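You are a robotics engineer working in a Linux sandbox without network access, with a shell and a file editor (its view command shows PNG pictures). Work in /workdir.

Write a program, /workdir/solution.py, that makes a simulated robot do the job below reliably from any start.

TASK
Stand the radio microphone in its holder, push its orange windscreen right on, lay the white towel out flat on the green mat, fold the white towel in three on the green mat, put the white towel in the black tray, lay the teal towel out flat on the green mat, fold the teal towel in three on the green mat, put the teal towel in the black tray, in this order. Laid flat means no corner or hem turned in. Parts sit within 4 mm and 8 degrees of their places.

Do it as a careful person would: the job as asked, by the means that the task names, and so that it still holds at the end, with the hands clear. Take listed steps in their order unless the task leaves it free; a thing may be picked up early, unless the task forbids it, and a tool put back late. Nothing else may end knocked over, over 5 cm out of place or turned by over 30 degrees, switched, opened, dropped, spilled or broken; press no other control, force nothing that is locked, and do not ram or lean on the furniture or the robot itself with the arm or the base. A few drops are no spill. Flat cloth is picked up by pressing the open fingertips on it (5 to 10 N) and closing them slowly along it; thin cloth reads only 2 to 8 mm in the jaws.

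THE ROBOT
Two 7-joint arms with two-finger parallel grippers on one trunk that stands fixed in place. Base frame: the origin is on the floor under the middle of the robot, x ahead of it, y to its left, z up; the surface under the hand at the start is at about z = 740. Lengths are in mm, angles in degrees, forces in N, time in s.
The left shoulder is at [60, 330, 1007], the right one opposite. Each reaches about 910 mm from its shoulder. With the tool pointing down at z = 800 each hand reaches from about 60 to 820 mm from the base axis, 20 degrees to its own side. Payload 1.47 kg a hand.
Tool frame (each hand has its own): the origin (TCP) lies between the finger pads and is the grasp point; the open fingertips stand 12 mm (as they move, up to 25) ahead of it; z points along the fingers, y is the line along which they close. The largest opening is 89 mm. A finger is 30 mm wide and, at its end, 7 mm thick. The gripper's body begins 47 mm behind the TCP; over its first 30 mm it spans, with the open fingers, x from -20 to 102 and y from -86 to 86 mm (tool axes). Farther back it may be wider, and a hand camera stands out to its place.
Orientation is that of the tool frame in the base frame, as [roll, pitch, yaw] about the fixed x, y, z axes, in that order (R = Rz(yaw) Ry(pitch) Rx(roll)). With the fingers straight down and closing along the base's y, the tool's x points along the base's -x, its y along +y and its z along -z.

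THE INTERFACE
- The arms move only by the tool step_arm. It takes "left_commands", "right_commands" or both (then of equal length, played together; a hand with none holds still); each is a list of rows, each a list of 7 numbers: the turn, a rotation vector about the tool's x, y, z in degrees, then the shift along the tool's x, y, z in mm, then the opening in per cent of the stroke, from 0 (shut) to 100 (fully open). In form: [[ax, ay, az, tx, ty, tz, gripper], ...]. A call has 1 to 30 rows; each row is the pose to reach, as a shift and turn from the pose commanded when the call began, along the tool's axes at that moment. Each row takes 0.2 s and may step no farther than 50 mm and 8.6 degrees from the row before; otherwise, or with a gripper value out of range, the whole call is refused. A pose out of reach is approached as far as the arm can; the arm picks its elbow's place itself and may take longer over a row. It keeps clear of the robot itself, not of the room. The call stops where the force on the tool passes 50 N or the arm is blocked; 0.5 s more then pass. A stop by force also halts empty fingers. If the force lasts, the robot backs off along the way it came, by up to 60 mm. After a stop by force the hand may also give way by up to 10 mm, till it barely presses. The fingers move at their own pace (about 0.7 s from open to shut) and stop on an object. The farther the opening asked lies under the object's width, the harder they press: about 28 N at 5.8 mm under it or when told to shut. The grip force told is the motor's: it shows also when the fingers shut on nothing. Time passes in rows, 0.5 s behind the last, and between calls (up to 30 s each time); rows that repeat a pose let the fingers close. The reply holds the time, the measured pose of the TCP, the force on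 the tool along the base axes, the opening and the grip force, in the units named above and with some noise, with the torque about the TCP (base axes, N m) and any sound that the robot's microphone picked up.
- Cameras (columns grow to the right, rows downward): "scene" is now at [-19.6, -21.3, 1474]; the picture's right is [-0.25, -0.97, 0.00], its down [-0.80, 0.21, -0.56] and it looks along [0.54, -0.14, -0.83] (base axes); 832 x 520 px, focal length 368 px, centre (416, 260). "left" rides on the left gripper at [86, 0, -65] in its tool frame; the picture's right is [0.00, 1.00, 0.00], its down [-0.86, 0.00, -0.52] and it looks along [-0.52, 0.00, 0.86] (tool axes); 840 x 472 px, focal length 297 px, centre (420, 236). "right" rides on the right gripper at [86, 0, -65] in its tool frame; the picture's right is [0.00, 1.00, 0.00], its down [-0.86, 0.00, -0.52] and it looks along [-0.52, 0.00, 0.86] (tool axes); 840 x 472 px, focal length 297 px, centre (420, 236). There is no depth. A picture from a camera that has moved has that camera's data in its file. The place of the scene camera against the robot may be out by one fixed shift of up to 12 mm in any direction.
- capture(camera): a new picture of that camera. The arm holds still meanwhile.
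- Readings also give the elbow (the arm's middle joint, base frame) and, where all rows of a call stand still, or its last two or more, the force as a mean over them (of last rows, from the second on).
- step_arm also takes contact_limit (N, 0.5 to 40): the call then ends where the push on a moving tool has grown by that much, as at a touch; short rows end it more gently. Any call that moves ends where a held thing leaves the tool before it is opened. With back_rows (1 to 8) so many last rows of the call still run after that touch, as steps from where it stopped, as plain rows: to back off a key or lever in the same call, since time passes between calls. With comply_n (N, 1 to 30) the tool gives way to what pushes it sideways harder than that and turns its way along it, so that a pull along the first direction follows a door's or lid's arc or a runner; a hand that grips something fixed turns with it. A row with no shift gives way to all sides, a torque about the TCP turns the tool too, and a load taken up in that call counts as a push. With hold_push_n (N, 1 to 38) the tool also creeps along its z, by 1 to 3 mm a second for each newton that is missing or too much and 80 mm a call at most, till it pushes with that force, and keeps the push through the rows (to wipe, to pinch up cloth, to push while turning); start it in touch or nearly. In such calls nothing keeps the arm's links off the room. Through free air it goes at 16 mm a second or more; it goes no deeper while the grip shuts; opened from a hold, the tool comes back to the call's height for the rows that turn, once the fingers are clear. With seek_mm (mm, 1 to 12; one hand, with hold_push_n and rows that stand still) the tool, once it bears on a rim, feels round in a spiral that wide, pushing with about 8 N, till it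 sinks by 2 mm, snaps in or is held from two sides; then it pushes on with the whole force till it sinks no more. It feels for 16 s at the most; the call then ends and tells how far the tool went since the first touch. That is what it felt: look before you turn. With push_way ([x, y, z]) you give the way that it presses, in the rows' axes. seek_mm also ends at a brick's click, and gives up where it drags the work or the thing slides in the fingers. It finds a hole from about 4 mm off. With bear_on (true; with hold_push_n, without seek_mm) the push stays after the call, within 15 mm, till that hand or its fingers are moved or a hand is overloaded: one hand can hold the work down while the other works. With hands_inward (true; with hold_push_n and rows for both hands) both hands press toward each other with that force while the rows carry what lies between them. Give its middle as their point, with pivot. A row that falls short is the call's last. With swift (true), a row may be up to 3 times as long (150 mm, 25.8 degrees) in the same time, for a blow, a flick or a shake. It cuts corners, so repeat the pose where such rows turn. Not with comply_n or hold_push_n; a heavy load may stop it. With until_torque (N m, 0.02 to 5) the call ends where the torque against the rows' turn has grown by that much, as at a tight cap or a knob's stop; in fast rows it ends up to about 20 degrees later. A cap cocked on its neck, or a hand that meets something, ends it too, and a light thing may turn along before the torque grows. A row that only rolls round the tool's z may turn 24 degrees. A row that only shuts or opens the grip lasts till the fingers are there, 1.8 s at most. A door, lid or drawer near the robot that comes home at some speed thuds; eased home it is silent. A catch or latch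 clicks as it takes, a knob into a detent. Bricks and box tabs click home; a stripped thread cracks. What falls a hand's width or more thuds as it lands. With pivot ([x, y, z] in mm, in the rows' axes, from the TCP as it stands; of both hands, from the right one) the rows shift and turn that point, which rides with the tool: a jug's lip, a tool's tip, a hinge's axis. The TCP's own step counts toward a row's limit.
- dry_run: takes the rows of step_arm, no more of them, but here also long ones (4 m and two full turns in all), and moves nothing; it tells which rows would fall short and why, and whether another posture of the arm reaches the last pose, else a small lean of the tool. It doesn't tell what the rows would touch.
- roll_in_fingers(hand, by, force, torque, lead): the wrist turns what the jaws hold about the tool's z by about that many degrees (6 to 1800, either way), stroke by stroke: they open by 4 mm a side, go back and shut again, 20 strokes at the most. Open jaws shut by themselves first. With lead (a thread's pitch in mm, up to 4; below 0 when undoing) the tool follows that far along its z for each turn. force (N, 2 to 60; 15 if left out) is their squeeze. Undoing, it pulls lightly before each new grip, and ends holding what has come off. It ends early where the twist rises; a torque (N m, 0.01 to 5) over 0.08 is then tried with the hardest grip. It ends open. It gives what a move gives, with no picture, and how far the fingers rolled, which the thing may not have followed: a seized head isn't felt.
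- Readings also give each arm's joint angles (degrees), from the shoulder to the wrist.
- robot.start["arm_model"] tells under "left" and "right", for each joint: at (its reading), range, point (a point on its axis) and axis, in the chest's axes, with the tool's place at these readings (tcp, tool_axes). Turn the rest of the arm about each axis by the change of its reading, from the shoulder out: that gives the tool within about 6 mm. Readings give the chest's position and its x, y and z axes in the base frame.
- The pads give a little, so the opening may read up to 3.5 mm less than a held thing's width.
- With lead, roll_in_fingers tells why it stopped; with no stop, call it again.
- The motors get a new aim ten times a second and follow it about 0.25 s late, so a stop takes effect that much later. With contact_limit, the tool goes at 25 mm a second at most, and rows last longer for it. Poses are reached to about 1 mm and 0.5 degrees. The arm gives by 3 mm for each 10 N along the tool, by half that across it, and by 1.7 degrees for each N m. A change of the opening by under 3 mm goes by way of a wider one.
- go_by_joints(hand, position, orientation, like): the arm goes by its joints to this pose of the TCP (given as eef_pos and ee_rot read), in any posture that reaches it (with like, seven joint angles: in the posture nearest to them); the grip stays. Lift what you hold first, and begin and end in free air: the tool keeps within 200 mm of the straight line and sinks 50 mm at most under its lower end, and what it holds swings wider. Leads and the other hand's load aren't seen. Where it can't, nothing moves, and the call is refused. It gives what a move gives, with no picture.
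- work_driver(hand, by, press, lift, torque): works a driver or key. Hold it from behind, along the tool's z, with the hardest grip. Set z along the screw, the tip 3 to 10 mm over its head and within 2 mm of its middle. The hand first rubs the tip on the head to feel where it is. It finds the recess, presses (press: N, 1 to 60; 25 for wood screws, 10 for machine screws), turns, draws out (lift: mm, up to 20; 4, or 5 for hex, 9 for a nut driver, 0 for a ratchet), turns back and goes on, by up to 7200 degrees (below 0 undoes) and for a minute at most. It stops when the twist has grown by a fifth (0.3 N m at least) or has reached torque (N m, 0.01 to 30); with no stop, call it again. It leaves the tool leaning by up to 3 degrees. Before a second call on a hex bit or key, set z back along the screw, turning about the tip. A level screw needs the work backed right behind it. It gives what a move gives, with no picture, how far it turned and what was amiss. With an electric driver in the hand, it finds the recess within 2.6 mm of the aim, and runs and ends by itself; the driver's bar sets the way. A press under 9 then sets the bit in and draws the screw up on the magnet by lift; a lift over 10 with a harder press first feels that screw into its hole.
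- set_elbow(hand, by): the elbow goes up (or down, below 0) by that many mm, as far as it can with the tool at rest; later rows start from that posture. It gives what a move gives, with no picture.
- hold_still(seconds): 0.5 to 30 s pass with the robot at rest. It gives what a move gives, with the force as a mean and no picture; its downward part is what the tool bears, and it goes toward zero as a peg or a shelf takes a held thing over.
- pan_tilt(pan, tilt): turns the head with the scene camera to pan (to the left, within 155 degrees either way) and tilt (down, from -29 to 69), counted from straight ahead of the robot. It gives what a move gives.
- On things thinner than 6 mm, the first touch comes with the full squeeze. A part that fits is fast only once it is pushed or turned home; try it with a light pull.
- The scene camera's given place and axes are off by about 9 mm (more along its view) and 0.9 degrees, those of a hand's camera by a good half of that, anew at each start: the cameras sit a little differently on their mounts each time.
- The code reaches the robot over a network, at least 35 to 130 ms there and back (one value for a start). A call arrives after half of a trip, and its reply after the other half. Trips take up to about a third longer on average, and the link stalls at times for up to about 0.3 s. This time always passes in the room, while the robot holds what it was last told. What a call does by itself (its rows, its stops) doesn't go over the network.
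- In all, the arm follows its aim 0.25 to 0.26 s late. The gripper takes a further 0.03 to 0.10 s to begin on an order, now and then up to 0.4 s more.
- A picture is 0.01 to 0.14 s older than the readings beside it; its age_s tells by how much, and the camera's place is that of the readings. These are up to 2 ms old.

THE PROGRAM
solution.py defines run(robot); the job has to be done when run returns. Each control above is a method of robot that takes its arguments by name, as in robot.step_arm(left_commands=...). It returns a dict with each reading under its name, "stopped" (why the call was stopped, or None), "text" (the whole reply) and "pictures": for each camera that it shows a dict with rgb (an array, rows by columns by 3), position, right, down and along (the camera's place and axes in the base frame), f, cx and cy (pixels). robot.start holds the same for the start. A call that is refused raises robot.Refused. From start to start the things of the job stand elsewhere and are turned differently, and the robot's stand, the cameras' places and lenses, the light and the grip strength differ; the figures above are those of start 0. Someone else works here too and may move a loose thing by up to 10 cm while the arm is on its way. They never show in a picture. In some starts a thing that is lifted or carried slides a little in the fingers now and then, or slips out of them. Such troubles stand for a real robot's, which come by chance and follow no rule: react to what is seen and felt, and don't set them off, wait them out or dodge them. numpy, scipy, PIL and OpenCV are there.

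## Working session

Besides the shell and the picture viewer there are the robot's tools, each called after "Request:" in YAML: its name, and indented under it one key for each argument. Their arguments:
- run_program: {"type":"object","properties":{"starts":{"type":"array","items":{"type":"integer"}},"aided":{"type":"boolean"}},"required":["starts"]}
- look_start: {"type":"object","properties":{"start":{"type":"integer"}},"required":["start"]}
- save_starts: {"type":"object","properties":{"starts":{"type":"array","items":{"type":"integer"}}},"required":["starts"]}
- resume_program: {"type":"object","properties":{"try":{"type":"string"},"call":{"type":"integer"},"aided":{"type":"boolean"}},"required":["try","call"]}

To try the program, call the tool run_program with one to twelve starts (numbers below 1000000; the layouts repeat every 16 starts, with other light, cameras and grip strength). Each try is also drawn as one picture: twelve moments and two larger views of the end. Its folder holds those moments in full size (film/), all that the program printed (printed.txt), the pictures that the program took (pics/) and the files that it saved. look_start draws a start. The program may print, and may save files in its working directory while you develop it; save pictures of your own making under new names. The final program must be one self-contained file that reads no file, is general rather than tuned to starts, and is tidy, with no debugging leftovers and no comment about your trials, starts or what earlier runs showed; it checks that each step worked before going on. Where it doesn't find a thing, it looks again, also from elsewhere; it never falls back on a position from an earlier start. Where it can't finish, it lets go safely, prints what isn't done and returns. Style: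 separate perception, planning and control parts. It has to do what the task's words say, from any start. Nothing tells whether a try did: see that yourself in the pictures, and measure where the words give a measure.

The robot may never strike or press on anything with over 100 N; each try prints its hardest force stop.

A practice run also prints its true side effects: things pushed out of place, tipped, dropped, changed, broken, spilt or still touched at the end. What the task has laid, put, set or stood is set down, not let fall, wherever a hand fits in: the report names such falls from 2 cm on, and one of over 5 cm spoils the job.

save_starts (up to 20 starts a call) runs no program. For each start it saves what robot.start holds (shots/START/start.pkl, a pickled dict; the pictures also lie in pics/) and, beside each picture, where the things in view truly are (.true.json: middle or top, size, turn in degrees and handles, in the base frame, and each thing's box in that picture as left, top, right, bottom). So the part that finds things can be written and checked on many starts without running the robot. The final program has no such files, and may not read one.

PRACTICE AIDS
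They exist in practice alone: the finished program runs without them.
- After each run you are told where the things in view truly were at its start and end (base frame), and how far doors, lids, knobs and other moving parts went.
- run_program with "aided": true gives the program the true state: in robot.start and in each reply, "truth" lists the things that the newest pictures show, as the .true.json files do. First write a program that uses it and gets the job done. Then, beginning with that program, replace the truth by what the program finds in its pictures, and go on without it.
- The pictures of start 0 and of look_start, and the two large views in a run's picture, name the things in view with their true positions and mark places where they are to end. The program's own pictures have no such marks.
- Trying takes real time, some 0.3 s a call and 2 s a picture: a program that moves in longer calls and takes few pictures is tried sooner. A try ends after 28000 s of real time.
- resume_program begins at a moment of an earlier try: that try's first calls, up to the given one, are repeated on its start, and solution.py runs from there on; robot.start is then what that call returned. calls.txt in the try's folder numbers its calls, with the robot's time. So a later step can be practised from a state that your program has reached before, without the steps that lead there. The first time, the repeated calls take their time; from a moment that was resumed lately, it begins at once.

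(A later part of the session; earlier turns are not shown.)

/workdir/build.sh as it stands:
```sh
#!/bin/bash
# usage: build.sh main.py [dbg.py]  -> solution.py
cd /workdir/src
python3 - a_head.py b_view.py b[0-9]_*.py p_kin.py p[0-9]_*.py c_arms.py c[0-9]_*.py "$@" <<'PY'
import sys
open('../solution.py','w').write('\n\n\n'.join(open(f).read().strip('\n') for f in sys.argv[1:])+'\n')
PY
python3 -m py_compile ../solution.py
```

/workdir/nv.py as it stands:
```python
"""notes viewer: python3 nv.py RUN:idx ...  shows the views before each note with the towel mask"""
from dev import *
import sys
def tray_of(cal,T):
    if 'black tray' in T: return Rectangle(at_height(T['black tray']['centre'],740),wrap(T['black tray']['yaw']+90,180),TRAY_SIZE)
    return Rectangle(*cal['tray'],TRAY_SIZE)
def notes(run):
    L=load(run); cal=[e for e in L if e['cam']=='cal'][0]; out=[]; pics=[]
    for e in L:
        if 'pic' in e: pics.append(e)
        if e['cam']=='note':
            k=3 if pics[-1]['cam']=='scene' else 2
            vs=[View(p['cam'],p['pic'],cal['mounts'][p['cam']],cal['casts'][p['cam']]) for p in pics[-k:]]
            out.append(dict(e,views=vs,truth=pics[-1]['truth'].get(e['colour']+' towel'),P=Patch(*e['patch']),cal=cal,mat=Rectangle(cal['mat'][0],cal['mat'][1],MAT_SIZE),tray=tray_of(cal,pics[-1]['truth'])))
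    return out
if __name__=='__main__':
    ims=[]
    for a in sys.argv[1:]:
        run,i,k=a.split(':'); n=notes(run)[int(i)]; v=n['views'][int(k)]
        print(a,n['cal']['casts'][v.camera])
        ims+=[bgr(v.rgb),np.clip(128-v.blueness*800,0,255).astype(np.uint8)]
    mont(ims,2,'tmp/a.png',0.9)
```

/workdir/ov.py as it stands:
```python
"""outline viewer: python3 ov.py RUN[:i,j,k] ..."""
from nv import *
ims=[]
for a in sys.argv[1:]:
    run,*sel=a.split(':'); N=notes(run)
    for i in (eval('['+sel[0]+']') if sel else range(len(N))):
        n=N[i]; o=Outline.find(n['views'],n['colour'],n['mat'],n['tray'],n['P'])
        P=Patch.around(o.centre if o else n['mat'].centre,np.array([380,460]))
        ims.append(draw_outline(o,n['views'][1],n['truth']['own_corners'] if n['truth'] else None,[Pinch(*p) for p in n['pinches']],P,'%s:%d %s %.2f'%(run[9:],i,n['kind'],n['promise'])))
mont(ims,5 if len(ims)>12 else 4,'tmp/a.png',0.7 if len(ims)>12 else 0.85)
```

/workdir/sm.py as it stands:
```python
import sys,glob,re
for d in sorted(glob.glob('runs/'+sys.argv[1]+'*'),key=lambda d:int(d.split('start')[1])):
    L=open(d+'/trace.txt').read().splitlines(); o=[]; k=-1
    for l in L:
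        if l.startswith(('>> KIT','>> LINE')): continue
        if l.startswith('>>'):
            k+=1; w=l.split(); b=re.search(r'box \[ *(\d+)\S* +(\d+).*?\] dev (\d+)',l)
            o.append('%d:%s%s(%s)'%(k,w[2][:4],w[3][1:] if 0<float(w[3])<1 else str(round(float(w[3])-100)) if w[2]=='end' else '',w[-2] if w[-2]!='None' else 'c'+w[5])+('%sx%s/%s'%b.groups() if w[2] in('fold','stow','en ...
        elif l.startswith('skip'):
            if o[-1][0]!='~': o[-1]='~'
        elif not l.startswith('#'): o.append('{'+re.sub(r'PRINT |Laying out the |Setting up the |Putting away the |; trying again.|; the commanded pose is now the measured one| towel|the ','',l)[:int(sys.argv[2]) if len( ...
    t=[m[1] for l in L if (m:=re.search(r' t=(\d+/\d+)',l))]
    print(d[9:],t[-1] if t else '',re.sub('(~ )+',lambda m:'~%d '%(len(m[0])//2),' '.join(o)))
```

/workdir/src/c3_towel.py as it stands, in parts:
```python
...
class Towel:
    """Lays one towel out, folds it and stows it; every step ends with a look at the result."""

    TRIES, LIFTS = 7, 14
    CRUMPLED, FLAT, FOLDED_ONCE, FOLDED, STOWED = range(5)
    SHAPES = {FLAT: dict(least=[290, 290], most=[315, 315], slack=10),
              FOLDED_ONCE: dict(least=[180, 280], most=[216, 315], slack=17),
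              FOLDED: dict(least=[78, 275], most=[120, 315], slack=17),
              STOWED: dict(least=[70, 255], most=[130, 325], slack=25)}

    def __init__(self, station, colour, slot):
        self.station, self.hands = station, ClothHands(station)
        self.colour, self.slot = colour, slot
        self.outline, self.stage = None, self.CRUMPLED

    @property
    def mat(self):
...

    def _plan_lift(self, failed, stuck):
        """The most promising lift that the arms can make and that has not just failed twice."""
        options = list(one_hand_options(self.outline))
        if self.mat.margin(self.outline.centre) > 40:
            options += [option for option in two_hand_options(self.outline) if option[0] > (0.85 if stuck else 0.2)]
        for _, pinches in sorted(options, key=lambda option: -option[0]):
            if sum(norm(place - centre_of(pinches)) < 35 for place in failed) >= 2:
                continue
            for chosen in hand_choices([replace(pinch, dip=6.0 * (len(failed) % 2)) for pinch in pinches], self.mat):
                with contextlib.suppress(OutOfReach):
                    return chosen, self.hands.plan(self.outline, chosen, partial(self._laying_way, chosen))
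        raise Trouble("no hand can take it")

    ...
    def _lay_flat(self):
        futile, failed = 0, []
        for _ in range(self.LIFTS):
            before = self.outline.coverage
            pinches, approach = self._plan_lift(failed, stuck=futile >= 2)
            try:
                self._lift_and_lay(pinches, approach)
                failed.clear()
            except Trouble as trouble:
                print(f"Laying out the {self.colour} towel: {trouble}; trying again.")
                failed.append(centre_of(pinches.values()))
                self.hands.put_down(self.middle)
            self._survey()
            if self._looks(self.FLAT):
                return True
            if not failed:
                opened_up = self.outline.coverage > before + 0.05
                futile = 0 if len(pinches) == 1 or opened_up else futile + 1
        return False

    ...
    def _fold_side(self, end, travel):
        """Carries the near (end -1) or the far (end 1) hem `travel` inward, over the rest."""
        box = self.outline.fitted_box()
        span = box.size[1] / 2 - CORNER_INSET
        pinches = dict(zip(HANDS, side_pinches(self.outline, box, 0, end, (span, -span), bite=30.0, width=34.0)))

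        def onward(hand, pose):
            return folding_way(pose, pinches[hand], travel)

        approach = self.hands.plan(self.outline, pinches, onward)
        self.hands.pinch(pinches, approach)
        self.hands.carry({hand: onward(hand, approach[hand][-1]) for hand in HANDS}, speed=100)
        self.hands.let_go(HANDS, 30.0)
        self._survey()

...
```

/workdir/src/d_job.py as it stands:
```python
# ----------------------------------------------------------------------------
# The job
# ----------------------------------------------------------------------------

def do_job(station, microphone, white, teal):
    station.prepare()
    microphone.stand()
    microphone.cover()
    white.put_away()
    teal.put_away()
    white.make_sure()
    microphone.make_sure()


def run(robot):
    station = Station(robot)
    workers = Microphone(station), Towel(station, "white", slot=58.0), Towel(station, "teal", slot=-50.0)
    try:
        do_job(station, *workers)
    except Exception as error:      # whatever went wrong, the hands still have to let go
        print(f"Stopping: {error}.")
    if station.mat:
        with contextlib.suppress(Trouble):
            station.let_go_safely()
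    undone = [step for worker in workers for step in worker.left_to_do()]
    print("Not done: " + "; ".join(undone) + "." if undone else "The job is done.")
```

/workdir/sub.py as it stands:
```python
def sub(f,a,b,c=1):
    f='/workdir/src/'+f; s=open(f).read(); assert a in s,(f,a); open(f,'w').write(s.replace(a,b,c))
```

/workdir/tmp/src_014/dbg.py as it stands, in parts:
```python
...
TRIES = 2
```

```bash
cd /workdir; python3 - <<'EOF'
from sub import sub
sub('c3_towel.py','(span, -span), bite=30.0, width=34.0)','(span, -span))')
sub('c3_towel.py','least=[180, 280], most=[216, 315]','least=[187, 280], most=[216, 315]')
sub('c3_towel.py','least=[78, 275]','least=[86, 275]')
sub('c3_towel.py','least=[70, 255], most=[130, 325], slack=25','least=[82, 270], most=[125, 320], slack=20')
EOF
f=$(grep -l "w 138" runs/017_*/trace.txt); echo $f; grep -B17 "w 138" $f | sed -E 's/ q[-0-9,]+//g' | grep -v capture | cut -c1-200; python3 sm.py 017 20 | sed -E 's/\{RES[^}]*\}//g; s/[0-9]+:(two|hang|skew|fold|stow|end)/\1/g; s/two/t/g' | cut -c1-330
```

```text
runs/017_start7/trace.txt
>> white fold 175.00 cov 0.56 box [163.4 328.5] dev 37 [[513, -329, 743], [371, -155, 743], [571, 24, 743], [572, -271, 743]] 0.57 764.0
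#275 dry every row is in reach
#276 step9 t=446/2786  L [474.3, 1.0, 869.9] f[-0.3, 0.5, 0.2] gap 34.1/0 R [423.9, -284.2, 869.8] f[0.0, 1.0, -0.7] gap 34.3/0 
#277 step6 t=448/2793  L [474.2, 0.3, 772.2] f[0.0, 0.2, -0.4] gap 34.1/0 R [423.7, -284.2, 771.8] f[-0.4, 1.0, 2.2] gap 34.3/0 
#278 step2 t=448/2798 {'hold_push_n': 7} L [474.3, 0.0, 768.1] f[-0.2, 0.2, 1.6] gap 34.1/0 R [424.3, -283.9, 769.3] f[-0.4, 0.2, 3.7] gap 34.3/0 
#279 step2 t=449/2804 {'hold_push_n': 7} L [474.7, 0.0, 767.6] f[-1.0, 0.2, 5.3] gap 34.2/1 R [425.0, -284.1, 768.9] f[0.3, -0.3, 6.3] gap 35.0/1 
#280 step5 t=456/2846 {'hold_push_n': 7} L [476.0, -0.7, 768.0] f[0.5, 0.2, 7.0] gap 7.6/6 R [425.6, -284.1, 770.3] f[0.8, -0.2, 7.0] gap 6.8/20 
#281 step3 t=457/2854  L [473.7, 1.0, 778.0] f[-1.0, 0.2, -0.3] gap 7.6/5 R [423.6, -284.8, 781.7] f[-0.6, -0.3, -0.6] gap 6.8/20 
#282 step11 t=460/2872  L [603.8, -9.1, 779.9] f[-0.7, 0.3, -0.1] gap 7.2/4 R [554.2, -295.1, 782.2] f[-0.5, -0.1, 2.5] gap 6.8/20 
#283 step2 t=461/2880  L [604.0, -9.8, 779.6] f[-0.1, -0.3, -0.2] gap 30.6/0 R [554.2, -295.2, 781.7] f[-0.1, 0.1, 0.5] gap 30.0/0 
#284 step4 t=463/2886  L [638.5, -12.4, 785.7] f[1.1, 0.1, 0.7] gap 30.6/0 R [588.8, -298.7, 786.5] f[-0.4, -0.3, -0.2] gap 30.0/0 
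#285 step4 t=464/2890  L [638.8, -12.9, 856.6] f[-0.5, 0.1, -0.7] gap 30.6/0 R [589.4, -298.2, 856.4] f[-0.1, -0.2, -0.2] gap 30.0/0 
#286 step10 t=467/2895  L [479.4, 77.2, 1103.5] f[-0.5, -0.7, -0.8] gap 88.8/0 R [479.3, -416.4, 1105.4] f[0.1, -0.6, 0.7] gap 88.6/0 
#287 hold t=468/2898 {'seconds': 0.5} L [479.5, 77.2, 1103.5] f[0.0, 0.0, 0.1] gap 88.8/0 R [479.7, -416.2, 1105.0] f[-0.0, 0.2, 0.0] gap 88.6/0 
RES 30 wide w 138 dev 37 [-20 -12  74 143] top 33.0 [7.2, 6.8]
start0 510/2465 ~1 hang.14(0.26) t.58(0.47) t(0.84) fold(0.99)296x299/8  fold(1.0)296x298/5  fold(1.0)297x297/6  7:res(0.7) t(0.7) fold(1.0)299x299/3  10:res(0.7) t(0.7) fold(1.0)298x300/3  13:res(0.7) t(0.7) fold(1.0)298x299/4  16:res(0.7) t(0.7) fold(1.0)298x299/7  19:res(0.68) t(0.68) fold(1.0)298x299/4  22:res(0.67)
start1 578/2872 hang.16(0.25) ~6 t.36(0.47) t.94(0.58) fold(1.0)298x298/5  10:res(0.67) t(0.67) fold(1.0)298x298/4  13:res(0.72) t(0.72) fold(1.0)298x298/4  16:res(0.71) t(0.71) fold(1.0)298x298/3  19:res(0.7) t(0.7) fold(1.0)298x298/3  22:res(0.67) t(0.67) fold(1.0)299x299/3  25:res(0.66) t(0.66) fold(1.0)298x298/3  28:res(0.62
start2 546/2799 hang.16(0.26) t(0.49) t.93(0.5) fold(1.0)298x299/5  4:res(0.71) t(0.71) fold(1.0)298x299/5  7:res(0.67) t(0.67) fold(1.0)298x300/4  10:res(0.69) t(0.69) fold(0.98)297x300/5  13:res(0.67) t(0.67) fold(1.0)298x299/4  16:res(0.66) t(0.66) fold(1.0)297x299/5  19:res(0.66) t(0.66) fold(0.99)296x300/5  22:res(0.71) t(0
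start3 690/3188 hang.18(0.25) t(0.47) t.50(0.44) t(0.88) fold(0.99)296x299/4  5:res(0.66) t.86(0.66) t.97(0.65) t(0.97) fold(1.0)294x299/6  10:res(0.68) t.99(0.68) fold(1.0)297x299/4  13:res(0.68) t(0.68) fold(1.0)297x299/3  fold(1.0)299x299/3  17:res(0.7) t(0.7) fold(1.0)297x299/4  20:res(0.67) t(0.67) fold(0.99)298x300/4  23:r
start4 578/3029 hang.19(0.27) t.93(0.8) fold(1.0)296x299/5  3:res(0.71) t(0.71) fold(1.0)297x299/5  6:res(0.7) t.96(0.7) fold(1.0)297x299/4  9:res(0.7) t(0.7) fold(1.0)296x299/5  12:res(0.66) t(0.66) fold(1.0)297x299/4  15:res(0.68) t(0.68) fold(1.0)298x300/4  18:res(0.66) t(0.66) t(0.66) fold(1.0)298x300/4  22:res(0.72) t(0.72)
start6 605/3064 hang.15(0.28) t.80(0.49) t.69(0.44) hang.20(0.46) t(0.73) fold(1.0)295x299/5  6:res(0.68) t(0.68) fold(0.99)295x297/6  9:res(0.67) t(0.67) fold(1.0)297x300/5  12:res(0.71) t.99(0.71) fold(0.98)294x296/7  15:res(0.69) t.99(0.69) fold(0.98)295x298/5  fold(0.99)296x294/9  19:res(0.66) t.99(0.66) fold(1.0)295x298/4  
start7 566/3351 hang.18(0.28) t.70(0.47) t.93(0.45) t.98(0.5) t.98(0.52) t.96(0.52) t.96(0.52) t.99(0.54) t(0.56) t.99(0.55) t.99(0.56) t.99(0.56) t(0.55) t.99(0.57) fold(0.57)163x328/37  15:res(0.45) t.50(0.45) t.99(0.94) fold(1.0)299x298/6  19:res(0.64)
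start10 587/3101 hang.18(0.27) skew.35(0.48) t.74(0.57) t(0.77) fold(0.99)296x299/7  5:res(0.67) t.86(0.67) fold(1.0)296x299/5  8:res(0.68) t(0.68) fold(1.0)297x299/5  11:res(0.7) t.91(0.7) fold(1.0)296x298/6  14:res(0.66) t(0.66) t.99(0.69) fold(1.0)298x299/4  18:res(0.69) t(0.69) fold(1.0)297x299/4  21:res(0.62) t(0.62) fold(1
start11 572/2948 hang.14(0.26) ~2 t.60(0.51) t.98(0.63) t(0.7) fold(1.0)294x298/8  7:res(0.66) t(0.66) fold(1.0)294x298/8  10:res(0.66) t(0.66) fold(0.99)294x298/7  13:res(0.66) t(0.66) fold(1.0)295x298/6  fold(1.0)296x297/5  17:res(0.67) t.99(0.67) fold(1.0)294x299/7  20:res(0.71) t(0.71) fold(1.0)295x299/8  23:res(0.68) t(0.68
start13 557/2657 hang.18(0.33) t.36(0.63) t.99(0.76) fold(1.0)298x298/5  fold(1.0)297x294/6  5:res(0.67) t.98(0.67) fold(1.0)297x297/6  8:res(0.69) t(0.69) fold(1.0)296x298/7  11:res(0.68) t(0.68) fold(0.98)297x296/6  14:res(0.67) t.99(0.67) fold(1.0)297x297/5  17:res(0.67) t(0.67) fold(1.0)297x297/7  20:res(0.67) t(0.67) fold(1
start14 584/3021 hang.17(0.27) t.51(0.48) t(0.6) fold(1.0)296x297/4  4:res(0.61) t(0.61) fold(1.0)297x298/3  7:res(0.69) t(0.69) fold(1.0)298x298/3  10:res(0.68) t(0.68) fold(1.0)297x298/3  13:res(0.72) t(0.72) fold(1.0)296x299/6  16:res(0.71) t(0.71) fold(1.0)297x298/3  19:res(0.71) t(0.71) fold(1.0)298x297/4  22:res(0.67) t(0.
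start15 557/2778 hang.18(0.27) t(0.47) ~1 t.69(0.55) fold(0.98)293x297/8  5:res(0.65) t(0.65) fold(1.0)297x298/4  8:res(0.67) t(0.67) fold(1.0)297x299/3  11:res(0.66) t(0.66) fold(1.0)298x299/2  14:res(0.62) t(0.62) fold(0.99)297x297/4  fold(1.0)297x297/4  18:res(0.67) t(0.67) fold(1.0)298x298/3  21:res(0.7) t(0.7) fold(1.0)298x
```

```bash
cd /workdir; python3 ov.py 017_start7:1,2,3,4,6,8,10,13
```

```text
(no output)
```

View /workdir/tmp/a.png

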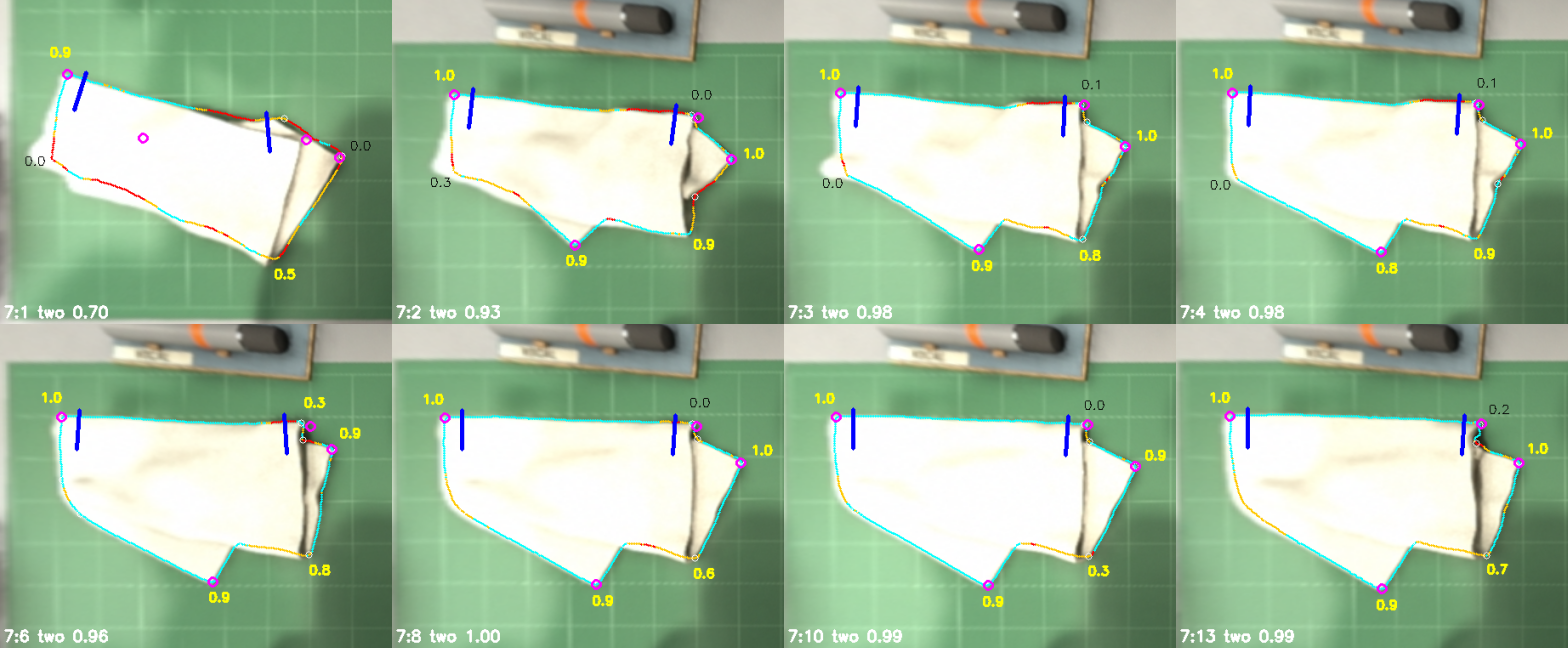

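```bash
cd /workdir; python3 - <<'EOF'
from sub import sub
sub('c3_towel.py','    TRIES, LIFTS = 7, 14\n','''    TRIES, LIFTS = 6, 12
    LEAST_PROMISE = 0.2, 0.2, 0.85, np.inf       # of a lift with both hands, after so many futile ones
''')
sub('c3_towel.py','def _plan_lift(self, failed, stuck):','def _plan_lift(self, failed, futile):')
sub('c3_towel.py','if option[0] > (0.85 if stuck else 0.2)]','if option[0] > self.LEAST_PROMISE[futile]]')
sub('c3_towel.py','''        futile, failed = 0, []
        for _ in range(self.LIFTS):
            before = self.outline.coverage
            pinches, approach = self._plan_lift(failed, stuck=futile >= 2)
''','''        futile, failed, coverage = 0, [], self.outline.coverage
        for _ in range(self.LIFTS):
            pinches, approach = self._plan_lift(failed, futile)
''')
sub('c3_towel.py','''            if not failed:
                opened_up = self.outline.coverage > before + 0.05
                futile = 0 if len(pinches) == 1 or opened_up else futile + 1
''','''            if failed:
                continue
            if len(pinches) == 1 or self.outline.coverage > coverage + 0.08:
                futile, coverage = 0, self.outline.coverage
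            else:
                futile += 1
''')
EOF
./build.sh d_job.py; python3 lint.py; awk 'length>120{print FILENAME":"FNR": "length}' solution.py; ./build.sh d_job.py dbg.py e9.py && timeout 500 python3 fake.py 0 -170 | tail -3; grep -v "^#" tmp/trace.txt | cut -c1-50 | tail -9; ./build.sh d_job.py dbg.py
```

```text
unused local onward hand
undefined top self
>> teal hang 0.19 cov 0.17 box [118.1 123.6] dev 1
>> teal skew 0.36 cov 0.32 box [147.3 344.2] dev 7
>> teal two 0.97 cov 0.51 box [230.1 213.4] dev 66
>> teal fold 175.00 cov 0.95 box [293.5 291. ] dev
>> teal fold 187.74 cov 0.63 box [193.7 290.4] dev
>> teal stow 0.00 cov 0.31 box [ 94.5 290.8] dev 1
>> teal end 122.00 cov 0.33 box [ 98.6 296. ] dev 
>> white end 106.00 cov 0.33 box [ 99.2 296.7] dev
PRINT Not done: stand the microphone in its holder
```

```bash
cd /workdir; grep -E "^>> (KIT|LINE)|PRINT|missing" runs/015_start62/trace.txt | cut -c1-230 | head -5; grep -c missing runs/015_*/trace.txt | grep -v ":0"
```

```text
>> KIT h [762.0, -209.0, 775.0] t0 [ 0.1  1.  -0.2] t0; m [653.0, -129.0, 764.0] t90 [-0.3  1.2 -0.6] t90; w [848.0, -103.0, 768.0] t0 [-1.3  2.1  0.2] t0; (array([ 692.4, -124.4,  740. ]), 5)
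>> KIT h [746.0, -201.0, 775.0] t0 [-0.   1.3 -0.7] t0; m [653.0, -129.0, 764.0] t90 [-0.2  1.5 -0.6] t90; w [848.0, -103.0, 768.0] t0 [-0.8  2.  -0.1] t0; (array([ 692.3, -124.2,  740. ]), 5)
>> KIT h [746.0, -201.0, 775.0] t0 [-0.1  0.9 -0.7] t0; m [653.0, -129.0, 764.0] t90 [-0.1  1.3 -0.7] t90; w [501.0, -75.0, 768.0] t0 [-0.5  1.   0.9] t0; (array([ 692.5, -124.4,  740. ]), 4)
>> KIT h [746.0, -201.0, 775.0] t0 ; m [746.0, -200.0, 918.0] t0 ; w [501.0, -75.0, 768.0] t0 ; None
>> LINE exp/seen [ 0.1 -0.2 -2. ] t0 [ 0.1 -0.2 -2. ] t0
```

Request:
run_program:
  starts: [64,65,68,69,71,73,74,76,77,79,82,83]
  aided: true

```text
start 64: the program ran to its end; ended at 551 s after 324 calls; force stops 0; side effects: none; picture: runs/018_start64/film.png
truly, at the start (base frame, mm): microphone holder middle [769.0, -274.0, 775.0], turned 33.0 degrees; radio microphone middle [673.0, -231.0, 764.0], turned -163.0 degrees; foam windscreen middle [780.0, -15.0, 768.0], turned -12.0 degrees; white towel middle [321.0, -567.0, 760.0], its own corners [[411.0, -574.0, 754.0], [320.0, -543.0, 742.0], [364.0, -501.0, 759.0], [254.0, -696.0, 749.0]], 26% lying open; green mat top [425.0, -170.0, 740.0], turned 90.0 degrees; stage tray top [327.0, 257.0, 744.0], turned -89.0 degrees; teal towel middle [305.0, -814.0, 755.0], its own corners [[398.0, -858.0, 743.0], [323.0, -796.0, 742.0], [163.0, -715.0, 715.0], [284.0, -960.0, 743.0]], 47% lying open; black tray middle [327.0, 257.0, 752.0], turned -89.0 degrees; vocal board middle [710.0, -219.0, 747.0], turned -73.0 degrees
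truly, at the end (base frame, mm): microphone holder middle [769.0, -274.0, 775.0], turned 33.0 degrees; radio microphone middle [769.0, -274.0, 858.0], turned 5.0 degrees; foam windscreen middle [769.0, -274.0, 941.0], turned -31.0 degrees; white towel middle [381.0, 258.0, 753.0], its own corners [[337.0, 113.0, 766.0], [331.0, 407.0, 762.0], [416.0, 405.0, 753.0], [425.0, 114.0, 756.0]], 35% lying open; green mat top [425.0, -170.0, 740.0], turned 90.0 degrees; stage tray top [327.0, 257.0, 744.0], turned -89.0 degrees; teal towel middle [272.0, 258.0, 753.0], its own corners [[217.0, 402.0, 761.0], [231.0, 110.0, 760.0], [316.0, 113.0, 752.0], [306.0, 403.0, 754.0]], 35% lying open; black tray middle [327.0, 257.0, 752.0], turned -89.0 degrees

start 65: the program ran to its end; ended at 575 s after 341 calls; force stops 0; side effects: none; picture: runs/018_start65/film.png
truly, at the start (base frame, mm): microphone holder middle [760.0, -147.0, 775.0], turned -178.0 degrees; radio microphone middle [661.0, -58.0, 764.0], turned -177.0 degrees; foam windscreen middle [746.0, 51.0, 777.0], turned 30.0 degrees; white towel middle [432.0, -475.0, 763.0], its own corners [[520.0, -468.0, 766.0], [427.0, -446.0, 743.0], [468.0, -409.0, 776.0], [410.0, -614.0, 744.0]], 25% lying open; green mat top [425.0, -70.0, 740.0], turned 90.0 degrees; stage tray top [338.0, 416.0, 744.0], turned -91.0 degrees; teal towel middle [391.0, -767.0, 756.0], its own corners [[487.0, -790.0, 743.0], [404.0, -744.0, 742.0], [221.0, -697.0, 743.0], [409.0, -897.0, 764.0]], 46% lying open; black tray middle [338.0, 416.0, 752.0], turned -91.0 degrees; red t-shirt middle [788.0, 418.0, 790.0], its own corners (two of the hem, then the upper outer ends) [[911.0, 422.0, 746.0], [774.0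, 408.0, 745.0], [902.0, 478.0, 745.0], [857.0, 361.0, 745.0]], the middle of its top edge [652.0, 451.0, 748.0], 11% lying open; vocal board middle [700.0, -55.0, 747.0], turned -87.0 degrees; laundry tub middle [785.0, 423.0, 780.0], turned -90.0 degrees
truly, at the end (base frame, mm): microphone holder middle [760.0, -147.0, 775.0], turned -178.0 degrees; radio microphone middle [760.0, -147.0, 858.0], turned 15.0 degrees; foam windscreen middle [760.0, -147.0, 941.0], turned 15.0 degrees; white towel middle [392.0, 415.0, 753.0], its own corners [[434.0, 273.0, 758.0], [354.0, 269.0, 760.0], [346.0, 561.0, 772.0], [430.0, 559.0, 752.0]], 34% lying open; green mat top [425.0, -70.0, 740.0], turned 90.0 degrees; stage tray top [338.0, 416.0, 744.0], turned -91.0 degrees; teal towel middle [289.0, 420.0, 755.0], its own corners [[324.0, 289.0, 767.0], [252.0, 271.0, 761.0], [244.0, 559.0, 778.0], [320.0, 565.0, 753.0]], 33% lying open

start 68: the program ran to its end; ended at 564 s after 344 calls; force stops 0; side effects: none; picture: runs/018_start68/film.png
truly, at the start (base frame, mm): microphone holder middle [748.0, -143.0, 775.0], turned 87.0 degrees; radio microphone middle [655.0, -50.0, 764.0], turned 178.0 degrees; foam windscreen middle [724.0, 53.0, 777.0], turned -152.0 degrees; white towel middle [392.0, -494.0, 763.0], its own corners [[489.0, -501.0, 772.0], [398.0, -459.0, 742.0], [441.0, -430.0, 745.0], [307.0, -620.0, 747.0]], 27% lying open; green mat top [425.0, -70.0, 740.0], turned 90.0 degrees; stage tray top [338.0, 406.0, 744.0], turned -87.0 degrees; teal towel middle [434.0, -776.0, 756.0], its own corners [[525.0, -808.0, 743.0], [446.0, -758.0, 743.0], [263.0, -706.0, 743.0], [450.0, -897.0, 772.0]], 45% lying open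; black tray middle [338.0, 406.0, 752.0], turned -87.0 degrees; red t-shirt middle [788.0, 418.0, 790.0], its own corners (two of the hem, then the upper outer ends) [[911.0, 422.0, 746.0], [774.0, 408.0, 745.0], [902.0, 478.0, 745.0], [857.0, 361.0, 745.0]], the middle of its top edge [652.0, 451.0, 748.0], 11% lying open; vocal board middle [694.0, -52.0, 747.0], turned -92.0 degrees; laundry tub middle [785.0, 423.0, 780.0], turned -90.0 degrees
truly, at the end (base frame, mm): microphone holder middle [737.0, -143.0, 775.0], turned 87.0 degrees; radio microphone middle [737.0, -143.0, 858.0], turned 13.0 degrees; foam windscreen middle [737.0, -143.0, 941.0], turned -167.0 degrees; white towel middle [389.0, 412.0, 753.0], its own corners [[359.0, 262.0, 769.0], [330.0, 554.0, 761.0], [416.0, 563.0, 752.0], [441.0, 272.0, 756.0]], 35% lying open; green mat top [425.0, -70.0, 740.0], turned 90.0 degrees; stage tray top [338.0, 406.0, 744.0], turned -87.0 degrees; teal towel middle [285.0, 405.0, 753.0], its own corners [[250.0, 258.0, 756.0], [224.0, 547.0, 758.0], [310.0, 551.0, 755.0], [338.0, 263.0, 758.0]], 34% lying open; black tray middle [338.0, 406.0, 752.0], turned -87.0 degrees

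start 69: the program ran to its end; ended at 607 s after 363 calls; force stops 0; side effects: none; picture: runs/018_start69/film.png
truly, at the start (base frame, mm): microphone holder middle [738.0, -189.0, 775.0], turned -77.0 degrees; radio microphone middle [666.0, -117.0, 764.0], turned 166.0 degrees; foam windscreen middle [811.0, -82.0, 773.0], turned 159.0 degrees; white towel middle [400.0, -492.0, 763.0], its own corners [[481.0, -483.0, 767.0], [395.0, -467.0, 743.0], [450.0, -424.0, 766.0], [379.0, -630.0, 745.0]], 25% lying open; green mat top [425.0, -70.0, 740.0], turned 90.0 degrees; stage tray top [373.0, 439.0, 744.0], turned -106.0 degrees; teal towel middle [341.0, -711.0, 756.0], its own corners [[434.0, -751.0, 743.0], [360.0, -692.0, 742.0], [182.0, -614.0, 743.0], [330.0, -859.0, 743.0]], 47% lying open; black tray middle [373.0, 439.0, 752.0], turned -106.0 degrees
truly, at the end (base frame, mm): microphone holder middle [738.0, -189.0, 775.0], turned -77.0 degrees; radio microphone middle [737.0, -189.0, 858.0], turned 41.0 degrees; foam windscreen middle [737.0, -189.0, 941.0], turned 177.0 degrees; white towel middle [425.0, 424.0, 753.0], its own corners [[346.0, 294.0, 763.0], [417.0, 576.0, 762.0], [499.0, 551.0, 754.0], [426.0, 274.0, 756.0]], 34% lying open; green mat top [425.0, -70.0, 740.0], turned 90.0 degrees; stage tray top [373.0, 439.0, 744.0], turned -106.0 degrees; teal towel middle [322.0, 452.0, 753.0], its own corners [[308.0, 606.0, 762.0], [246.0, 320.0, 764.0], [329.0, 303.0, 754.0], [391.0, 584.0, 753.0]], 35% lying open

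start 71: the program ran to its end; ended at 674 s after 394 calls; force stops 0; side effects: none; picture: runs/018_start71/film.png
truly, at the start (base frame, mm): microphone holder middle [762.0, -276.0, 775.0], turned -83.0 degrees; radio microphone middle [663.0, -160.0, 764.0], turned 175.0 degrees; foam windscreen middle [769.0, 50.0, 769.0], turned -90.0 degrees; white towel middle [356.0, -576.0, 762.0], its own corners [[465.0, -589.0, 758.0], [364.0, -542.0, 742.0], [416.0, -517.0, 748.0], [311.0, -686.0, 743.0]], 28% lying open; green mat top [425.0, -170.0, 740.0], turned 90.0 degrees; stage tray top [331.0, 280.0, 744.0], turned -91.0 degrees; teal towel middle [454.0, -820.0, 756.0], its own corners [[550.0, -844.0, 743.0], [467.0, -798.0, 742.0], [284.0, -750.0, 743.0], [472.0, -963.0, 743.0]], 45% lying open; black tray middle [331.0, 280.0, 752.0], turned -91.0 degrees; red t-shirt middle [788.0, 318.0, 790.0], its own corners (two of the hem, then the upper outer ends) [[911.0, 322.0, 746.0], [774.0, 308.0, 745.0], [902.0, 378.0, 745.0], [857.0, 261.0, 745.0]], the middle of its top edge [652.0, 351.0, 748.0], 11% lying open; laundry tub middle [785.0, 323.0, 780.0], turned -90.0 degrees
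truly, at the end (base frame, mm): microphone holder middle [743.0, -254.0, 775.0], turned -84.0 degrees; radio microphone middle [744.0, -254.0, 858.0], turned 7.0 degrees; foam windscreen middle [744.0, -254.0, 941.0], turned 129.0 degrees; white towel middle [383.0, 281.0, 753.0], its own corners [[425.0, 134.0, 754.0], [344.0, 135.0, 761.0], [334.0, 426.0, 769.0], [419.0, 424.0, 753.0]], 35% lying open; green mat top [425.0, -170.0, 740.0], turned 90.0 degrees; stage tray top [331.0, 280.0, 744.0], turned -91.0 degrees; teal towel middle [277.0, 272.0, 754.0], its own corners [[318.0, 131.0, 760.0], [317.0, 418.0, 757.0], [229.0, 417.0, 762.0], [240.0, 123.0, 769.0]], 34% lying open; black tray middle [331.0, 280.0, 752.0], turned -91.0 degrees

start 73: the program ran to its end; ended at 601 s after 362 calls; force stops 0; side effects: none; picture: runs/018_start73/film.png
truly, at the start (base frame, mm): microphone holder middle [732.0, -182.0, 774.0], turned -90.0 degrees; radio microphone middle [663.0, -63.0, 764.0], turned -180.0 degrees; foam windscreen middle [842.0, -123.0, 768.0], turned 10.0 degrees; white towel middle [318.0, -477.0, 763.0], its own corners [[409.0, -521.0, 766.0], [324.0, -448.0, 742.0], [384.0, -419.0, 747.0], [253.0, -605.0, 745.0]], 27% lying open; green mat top [425.0, -70.0, 740.0], turned 90.0 degrees; stage tray top [335.0, 373.0, 744.0], turned -89.0 degrees; teal towel middle [449.0, -779.0, 757.0], its own corners [[549.0, -793.0, 743.0], [460.0, -753.0, 743.0], [304.0, -670.0, 753.0], [509.0, -858.0, 757.0]], 33% lying open; black tray middle [335.0, 373.0, 752.0], turned -89.0 degrees
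truly, at the end (base frame, mm): microphone holder middle [751.0, -152.0, 775.0], turned -95.0 degrees; radio microphone middle [751.0, -152.0, 858.0], turned 6.0 degrees; foam windscreen middle [751.0, -152.0, 941.0], turned -5.0 degrees; white towel middle [392.0, 376.0, 753.0], its own corners [[435.0, 231.0, 756.0], [356.0, 228.0, 761.0], [338.0, 519.0, 769.0], [426.0, 521.0, 755.0]], 35% lying open; green mat top [425.0, -70.0, 740.0], turned 90.0 degrees; stage tray top [335.0, 373.0, 744.0], turned -89.0 degrees; teal towel middle [284.0, 375.0, 753.0], its own corners [[331.0, 233.0, 754.0], [244.0, 227.0, 761.0], [230.0, 517.0, 770.0], [315.0, 524.0, 751.0]], 35% lying open; black tray middle [335.0, 373.0, 752.0], turned -89.0 degrees

start 74: the program ran to its end; ended at 651 s after 362 calls; force stops 0; side effects: none; picture: runs/018_start74/film.png
truly, at the start (base frame, mm): microphone holder middle [749.0, -230.0, 773.0], turned 97.0 degrees; radio microphone middle [673.0, -89.0, 764.0], turned 170.0 degrees; foam windscreen middle [822.0, 53.0, 768.0], turned -152.0 degrees; white towel middle [340.0, -496.0, 762.0], its own corners [[443.0, -500.0, 746.0], [344.0, -468.0, 742.0], [383.0, -442.0, 750.0], [278.0, -623.0, 746.0]], 27% lying open; green mat top [425.0, -120.0, 740.0], turned 90.0 degrees; stage tray top [332.0, 360.0, 744.0], turned -91.0 degrees; teal towel middle [361.0, -809.0, 756.0], its own corners [[454.0, -850.0, 743.0], [372.0, -794.0, 742.0], [200.0, -714.0, 743.0], [354.0, -947.0, 759.0]], 47% lying open; vocal board middle [712.0, -96.0, 747.0], turned -100.0 degrees; black tray middle [332.0, 360.0, 752.0], turned -91.0 degrees
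truly, at the end (base frame, mm): microphone holder middle [743.0, -266.0, 766.0], turned 96.0 degrees; radio microphone middle [743.0, -266.0, 849.0], turned 2.0 degrees; foam windscreen middle [743.0, -266.0, 932.0], turned -174.0 degrees; white towel middle [387.0, 357.0, 753.0], its own corners [[345.0, 505.0, 763.0], [424.0, 504.0, 754.0], [427.0, 214.0, 755.0], [345.0, 213.0, 772.0]], 34% lying open; green mat top [425.0, -120.0, 740.0], turned 90.0 degrees; stage tray top [332.0, 360.0, 744.0], turned -91.0 degrees; teal towel middle [278.0, 362.0, 754.0], its own corners [[315.0, 506.0, 755.0], [320.0, 214.0, 752.0], [244.0, 216.0, 764.0], [231.0, 508.0, 765.0]], 34% lying open

start 76: the program ran to its end; ended at 597 s after 349 calls; force stops 0; side effects: none; picture: runs/018_start76/film.png
truly, at the start (base frame, mm): microphone holder middle [737.0, -137.0, 774.0], turned 97.0 degrees; radio microphone middle [657.0, -18.0, 764.0], turned -177.0 degrees; foam windscreen middle [869.0, -25.0, 768.0], turned 103.0 degrees; white towel middle [342.0, -405.0, 764.0], its own corners [[441.0, -429.0, 747.0], [344.0, -376.0, 742.0], [403.0, -354.0, 760.0], [277.0, -535.0, 746.0]], 26% lying open; green mat top [425.0, -20.0, 740.0], turned 90.0 degrees; stage tray top [415.0, 494.0, 744.0], turned -87.0 degrees; teal towel middle [389.0, -742.0, 757.0], its own corners [[490.0, -763.0, 743.0], [407.0, -715.0, 743.0], [252.0, -635.0, 752.0], [392.0, -847.0, 790.0]], 39% lying open; black tray middle [415.0, 494.0, 752.0], turned -87.0 degrees
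truly, at the end (base frame, mm): microphone holder middle [741.0, -176.0, 766.0], turned 95.0 degrees; radio microphone middle [741.0, -176.0, 849.0], turned 10.0 degrees; foam windscreen middle [741.0, -176.0, 932.0], turned 95.0 degrees; white towel middle [472.0, 495.0, 754.0], its own corners [[438.0, 349.0, 764.0], [517.0, 351.0, 757.0], [500.0, 640.0, 755.0], [426.0, 639.0, 763.0]], 33% lying open; green mat top [425.0, -20.0, 740.0], turned 90.0 degrees; stage tray top [415.0, 494.0, 744.0], turned -87.0 degrees; teal towel middle [359.0, 489.0, 754.0], its own corners [[326.0, 343.0, 761.0], [307.0, 633.0, 764.0], [388.0, 632.0, 756.0], [414.0, 349.0, 753.0]], 34% lying open

start 77: the program ran to its end; ended at 710 s after 394 calls; force stops 0; side effects: none; picture: runs/018_start77/film.png
truly, at the start (base frame, mm): microphone holder middle [798.0, -85.0, 773.0], turned -122.0 degrees; radio microphone middle [671.0, -11.0, 764.0], turned 177.0 degrees; foam windscreen middle [727.0, 168.0, 764.0], turned -53.0 degrees; white towel middle [404.0, -424.0, 762.0], its own corners [[506.0, -424.0, 761.0], [411.0, -390.0, 742.0], [479.0, -375.0, 757.0], [274.0, -517.0, 748.0]], 33% lying open; green mat top [425.0, -20.0, 740.0], turned 90.0 degrees; stage tray top [335.0, 430.0, 744.0], turned -90.0 degrees; teal towel middle [358.0, -650.0, 756.0], its own corners [[448.0, -686.0, 743.0], [375.0, -631.0, 743.0], [196.0, -567.0, 743.0], [354.0, -795.0, 743.0]], 45% lying open; black tray middle [335.0, 430.0, 752.0], turned -90.0 degrees; vocal board middle [711.0, -12.0, 747.0], turned -93.0 degrees
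truly, at the end (base frame, mm): microphone holder middle [829.0, -83.0, 766.0], turned -125.0 degrees; radio microphone middle [829.0, -83.0, 849.0], turned 22.0 degrees; foam windscreen middle [829.0, -83.0, 932.0], turned 3.0 degrees; white towel middle [389.0, 432.0, 753.0], its own corners [[349.0, 284.0, 762.0], [435.0, 290.0, 755.0], [425.0, 577.0, 753.0], [335.0, 575.0, 762.0]], 35% lying open; green mat top [425.0, -20.0, 740.0], turned 90.0 degrees; stage tray top [335.0, 430.0, 744.0], turned -90.0 degrees; teal towel middle [280.0, 431.0, 753.0], its own corners [[225.0, 576.0, 761.0], [237.0, 283.0, 761.0], [325.0, 287.0, 753.0], [315.0, 577.0, 754.0]], 36% lying open; black tray middle [335.0, 430.0, 752.0], turned -90.0 degrees

start 79: the program ran to its end; ended at 742 s after 402 calls; force stops 0; side effects: none; picture: runs/018_start79/film.png
truly, at the start (base frame, mm): microphone holder middle [747.0, -134.0, 775.0], turned -104.0 degrees; radio microphone middle [652.0, -73.0, 764.0], turned 174.0 degrees; foam windscreen middle [784.0, 42.0, 773.0], turned 105.0 degrees; white towel middle [401.0, -469.0, 763.0], its own corners [[504.0, -487.0, 753.0], [396.0, -443.0, 743.0], [448.0, -399.0, 767.0], [375.0, -607.0, 747.0]], 27% lying open; green mat top [425.0, -70.0, 740.0], turned 90.0 degrees; stage tray top [396.0, 433.0, 744.0], turned -103.0 degrees; teal towel middle [334.0, -786.0, 756.0], its own corners [[429.0, -827.0, 743.0], [347.0, -773.0, 742.0], [175.0, -691.0, 743.0], [326.0, -897.0, 773.0]], 45% lying open; black tray middle [396.0, 433.0, 752.0], turned -103.0 degrees; vocal board middle [691.0, -77.0, 747.0], turned -96.0 degrees
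truly, at the end (base frame, mm): microphone holder middle [732.0, -131.0, 775.0], turned -107.0 degrees; radio microphone middle [732.0, -131.0, 858.0], turned 14.0 degrees; foam windscreen middle [732.0, -131.0, 941.0], turned 72.0 degrees; white towel middle [449.0, 419.0, 754.0], its own corners [[459.0, 269.0, 755.0], [381.0, 287.0, 763.0], [433.0, 572.0, 768.0], [508.0, 548.0, 767.0]], 34% lying open; green mat top [425.0, -70.0, 740.0], turned 90.0 degrees; stage tray top [396.0, 433.0, 744.0], turned -103.0 degrees; teal towel middle [346.0, 444.0, 753.0], its own corners [[360.0, 294.0, 754.0], [411.0, 577.0, 753.0], [328.0, 597.0, 765.0], [275.0, 309.0, 760.0]], 35% lying open

start 82: the program ran to its end; ended at 581 s after 344 calls; force stops 0; side effects: none; picture: runs/018_start82/film.png
truly, at the start (base frame, mm): microphone holder middle [736.0, -153.0, 775.0], turned -86.0 degrees; radio microphone middle [666.0, -120.0, 764.0], turned 180.0 degrees; foam windscreen middle [830.0, -15.0, 765.0], turned -49.0 degrees; white towel middle [418.0, -517.0, 762.0], its own corners [[500.0, -508.0, 769.0], [415.0, -479.0, 742.0], [475.0, -439.0, 743.0], [370.0, -658.0, 750.0]], 26% lying open; green mat top [425.0, -120.0, 740.0], turned 90.0 degrees; stage tray top [384.0, 380.0, 744.0], turned -95.0 degrees; teal towel middle [309.0, -751.0, 754.0], its own corners [[393.0, -809.0, 743.0], [322.0, -743.0, 742.0], [168.0, -621.0, 739.0], [265.0, -895.0, 743.0]], 48% lying open; black tray middle [384.0, 380.0, 752.0], turned -95.0 degrees; vocal board middle [705.0, -120.0, 747.0], turned -90.0 degrees
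truly, at the end (base frame, mm): microphone holder middle [736.0, -153.0, 775.0], turned -86.0 degrees; radio microphone middle [736.0, -152.0, 858.0], turned 11.0 degrees; foam windscreen middle [736.0, -152.0, 941.0], turned -63.0 degrees; white towel middle [438.0, 378.0, 754.0], its own corners [[467.0, 233.0, 757.0], [390.0, 233.0, 764.0], [405.0, 524.0, 772.0], [487.0, 519.0, 753.0]], 33% lying open; green mat top [425.0, -120.0, 740.0], turned 90.0 degrees; stage tray top [384.0, 380.0, 744.0], turned -95.0 degrees; teal towel middle [339.0, 388.0, 754.0], its own corners [[302.0, 246.0, 760.0], [324.0, 536.0, 759.0], [389.0, 526.0, 760.0], [370.0, 242.0, 764.0]], 35% lying open

start 83: the program ran to its end; ended at 777 s after 448 calls; force stops 0; side effects: none; picture: runs/018_start83/film.png
truly, at the start (base frame, mm): microphone holder middle [764.0, -246.0, 773.0], turned -169.0 degrees; radio microphone middle [666.0, -120.0, 764.0], turned 180.0 degrees; foam windscreen middle [769.0, -47.0, 777.0], turned 125.0 degrees; white towel middle [401.0, -515.0, 763.0], its own corners [[483.0, -507.0, 767.0], [397.0, -489.0, 743.0], [451.0, -446.0, 766.0], [372.0, -652.0, 744.0]], 25% lying open; green mat top [425.0, -120.0, 740.0], turned 90.0 degrees; stage tray top [333.0, 337.0, 744.0], turned -89.0 degrees; teal towel middle [410.0, -824.0, 755.0], its own corners [[500.0, -862.0, 743.0], [427.0, -801.0, 743.0], [253.0, -723.0, 743.0], [401.0, -947.0, 774.0]], 45% lying open; black tray middle [333.0, 337.0, 752.0], turned -89.0 degrees; vocal board middle [705.0, -120.0, 747.0], turned -90.0 degrees
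truly, at the end (base frame, mm): microphone holder middle [765.0, -285.0, 766.0], turned -173.0 degrees; radio microphone middle [765.0, -285.0, 849.0], turned 1.0 degrees; foam windscreen middle [765.0, -285.0, 932.0], turned 107.0 degrees; white towel middle [390.0, 344.0, 755.0], its own corners [[435.0, 208.0, 770.0], [362.0, 199.0, 768.0], [340.0, 485.0, 769.0], [420.0, 488.0, 754.0]], 33% lying open; green mat top [425.0, -120.0, 740.0], turned 90.0 degrees; stage tray top [333.0, 337.0, 744.0], turned -89.0 degrees; teal towel middle [280.0, 340.0, 753.0], its own corners [[331.0, 196.0, 752.0], [307.0, 487.0, 754.0], [222.0, 482.0, 764.0], [244.0, 191.0, 761.0]], 35% lying open; black tray middle [333.0, 337.0, 752.0], turned -89.0 degrees
```

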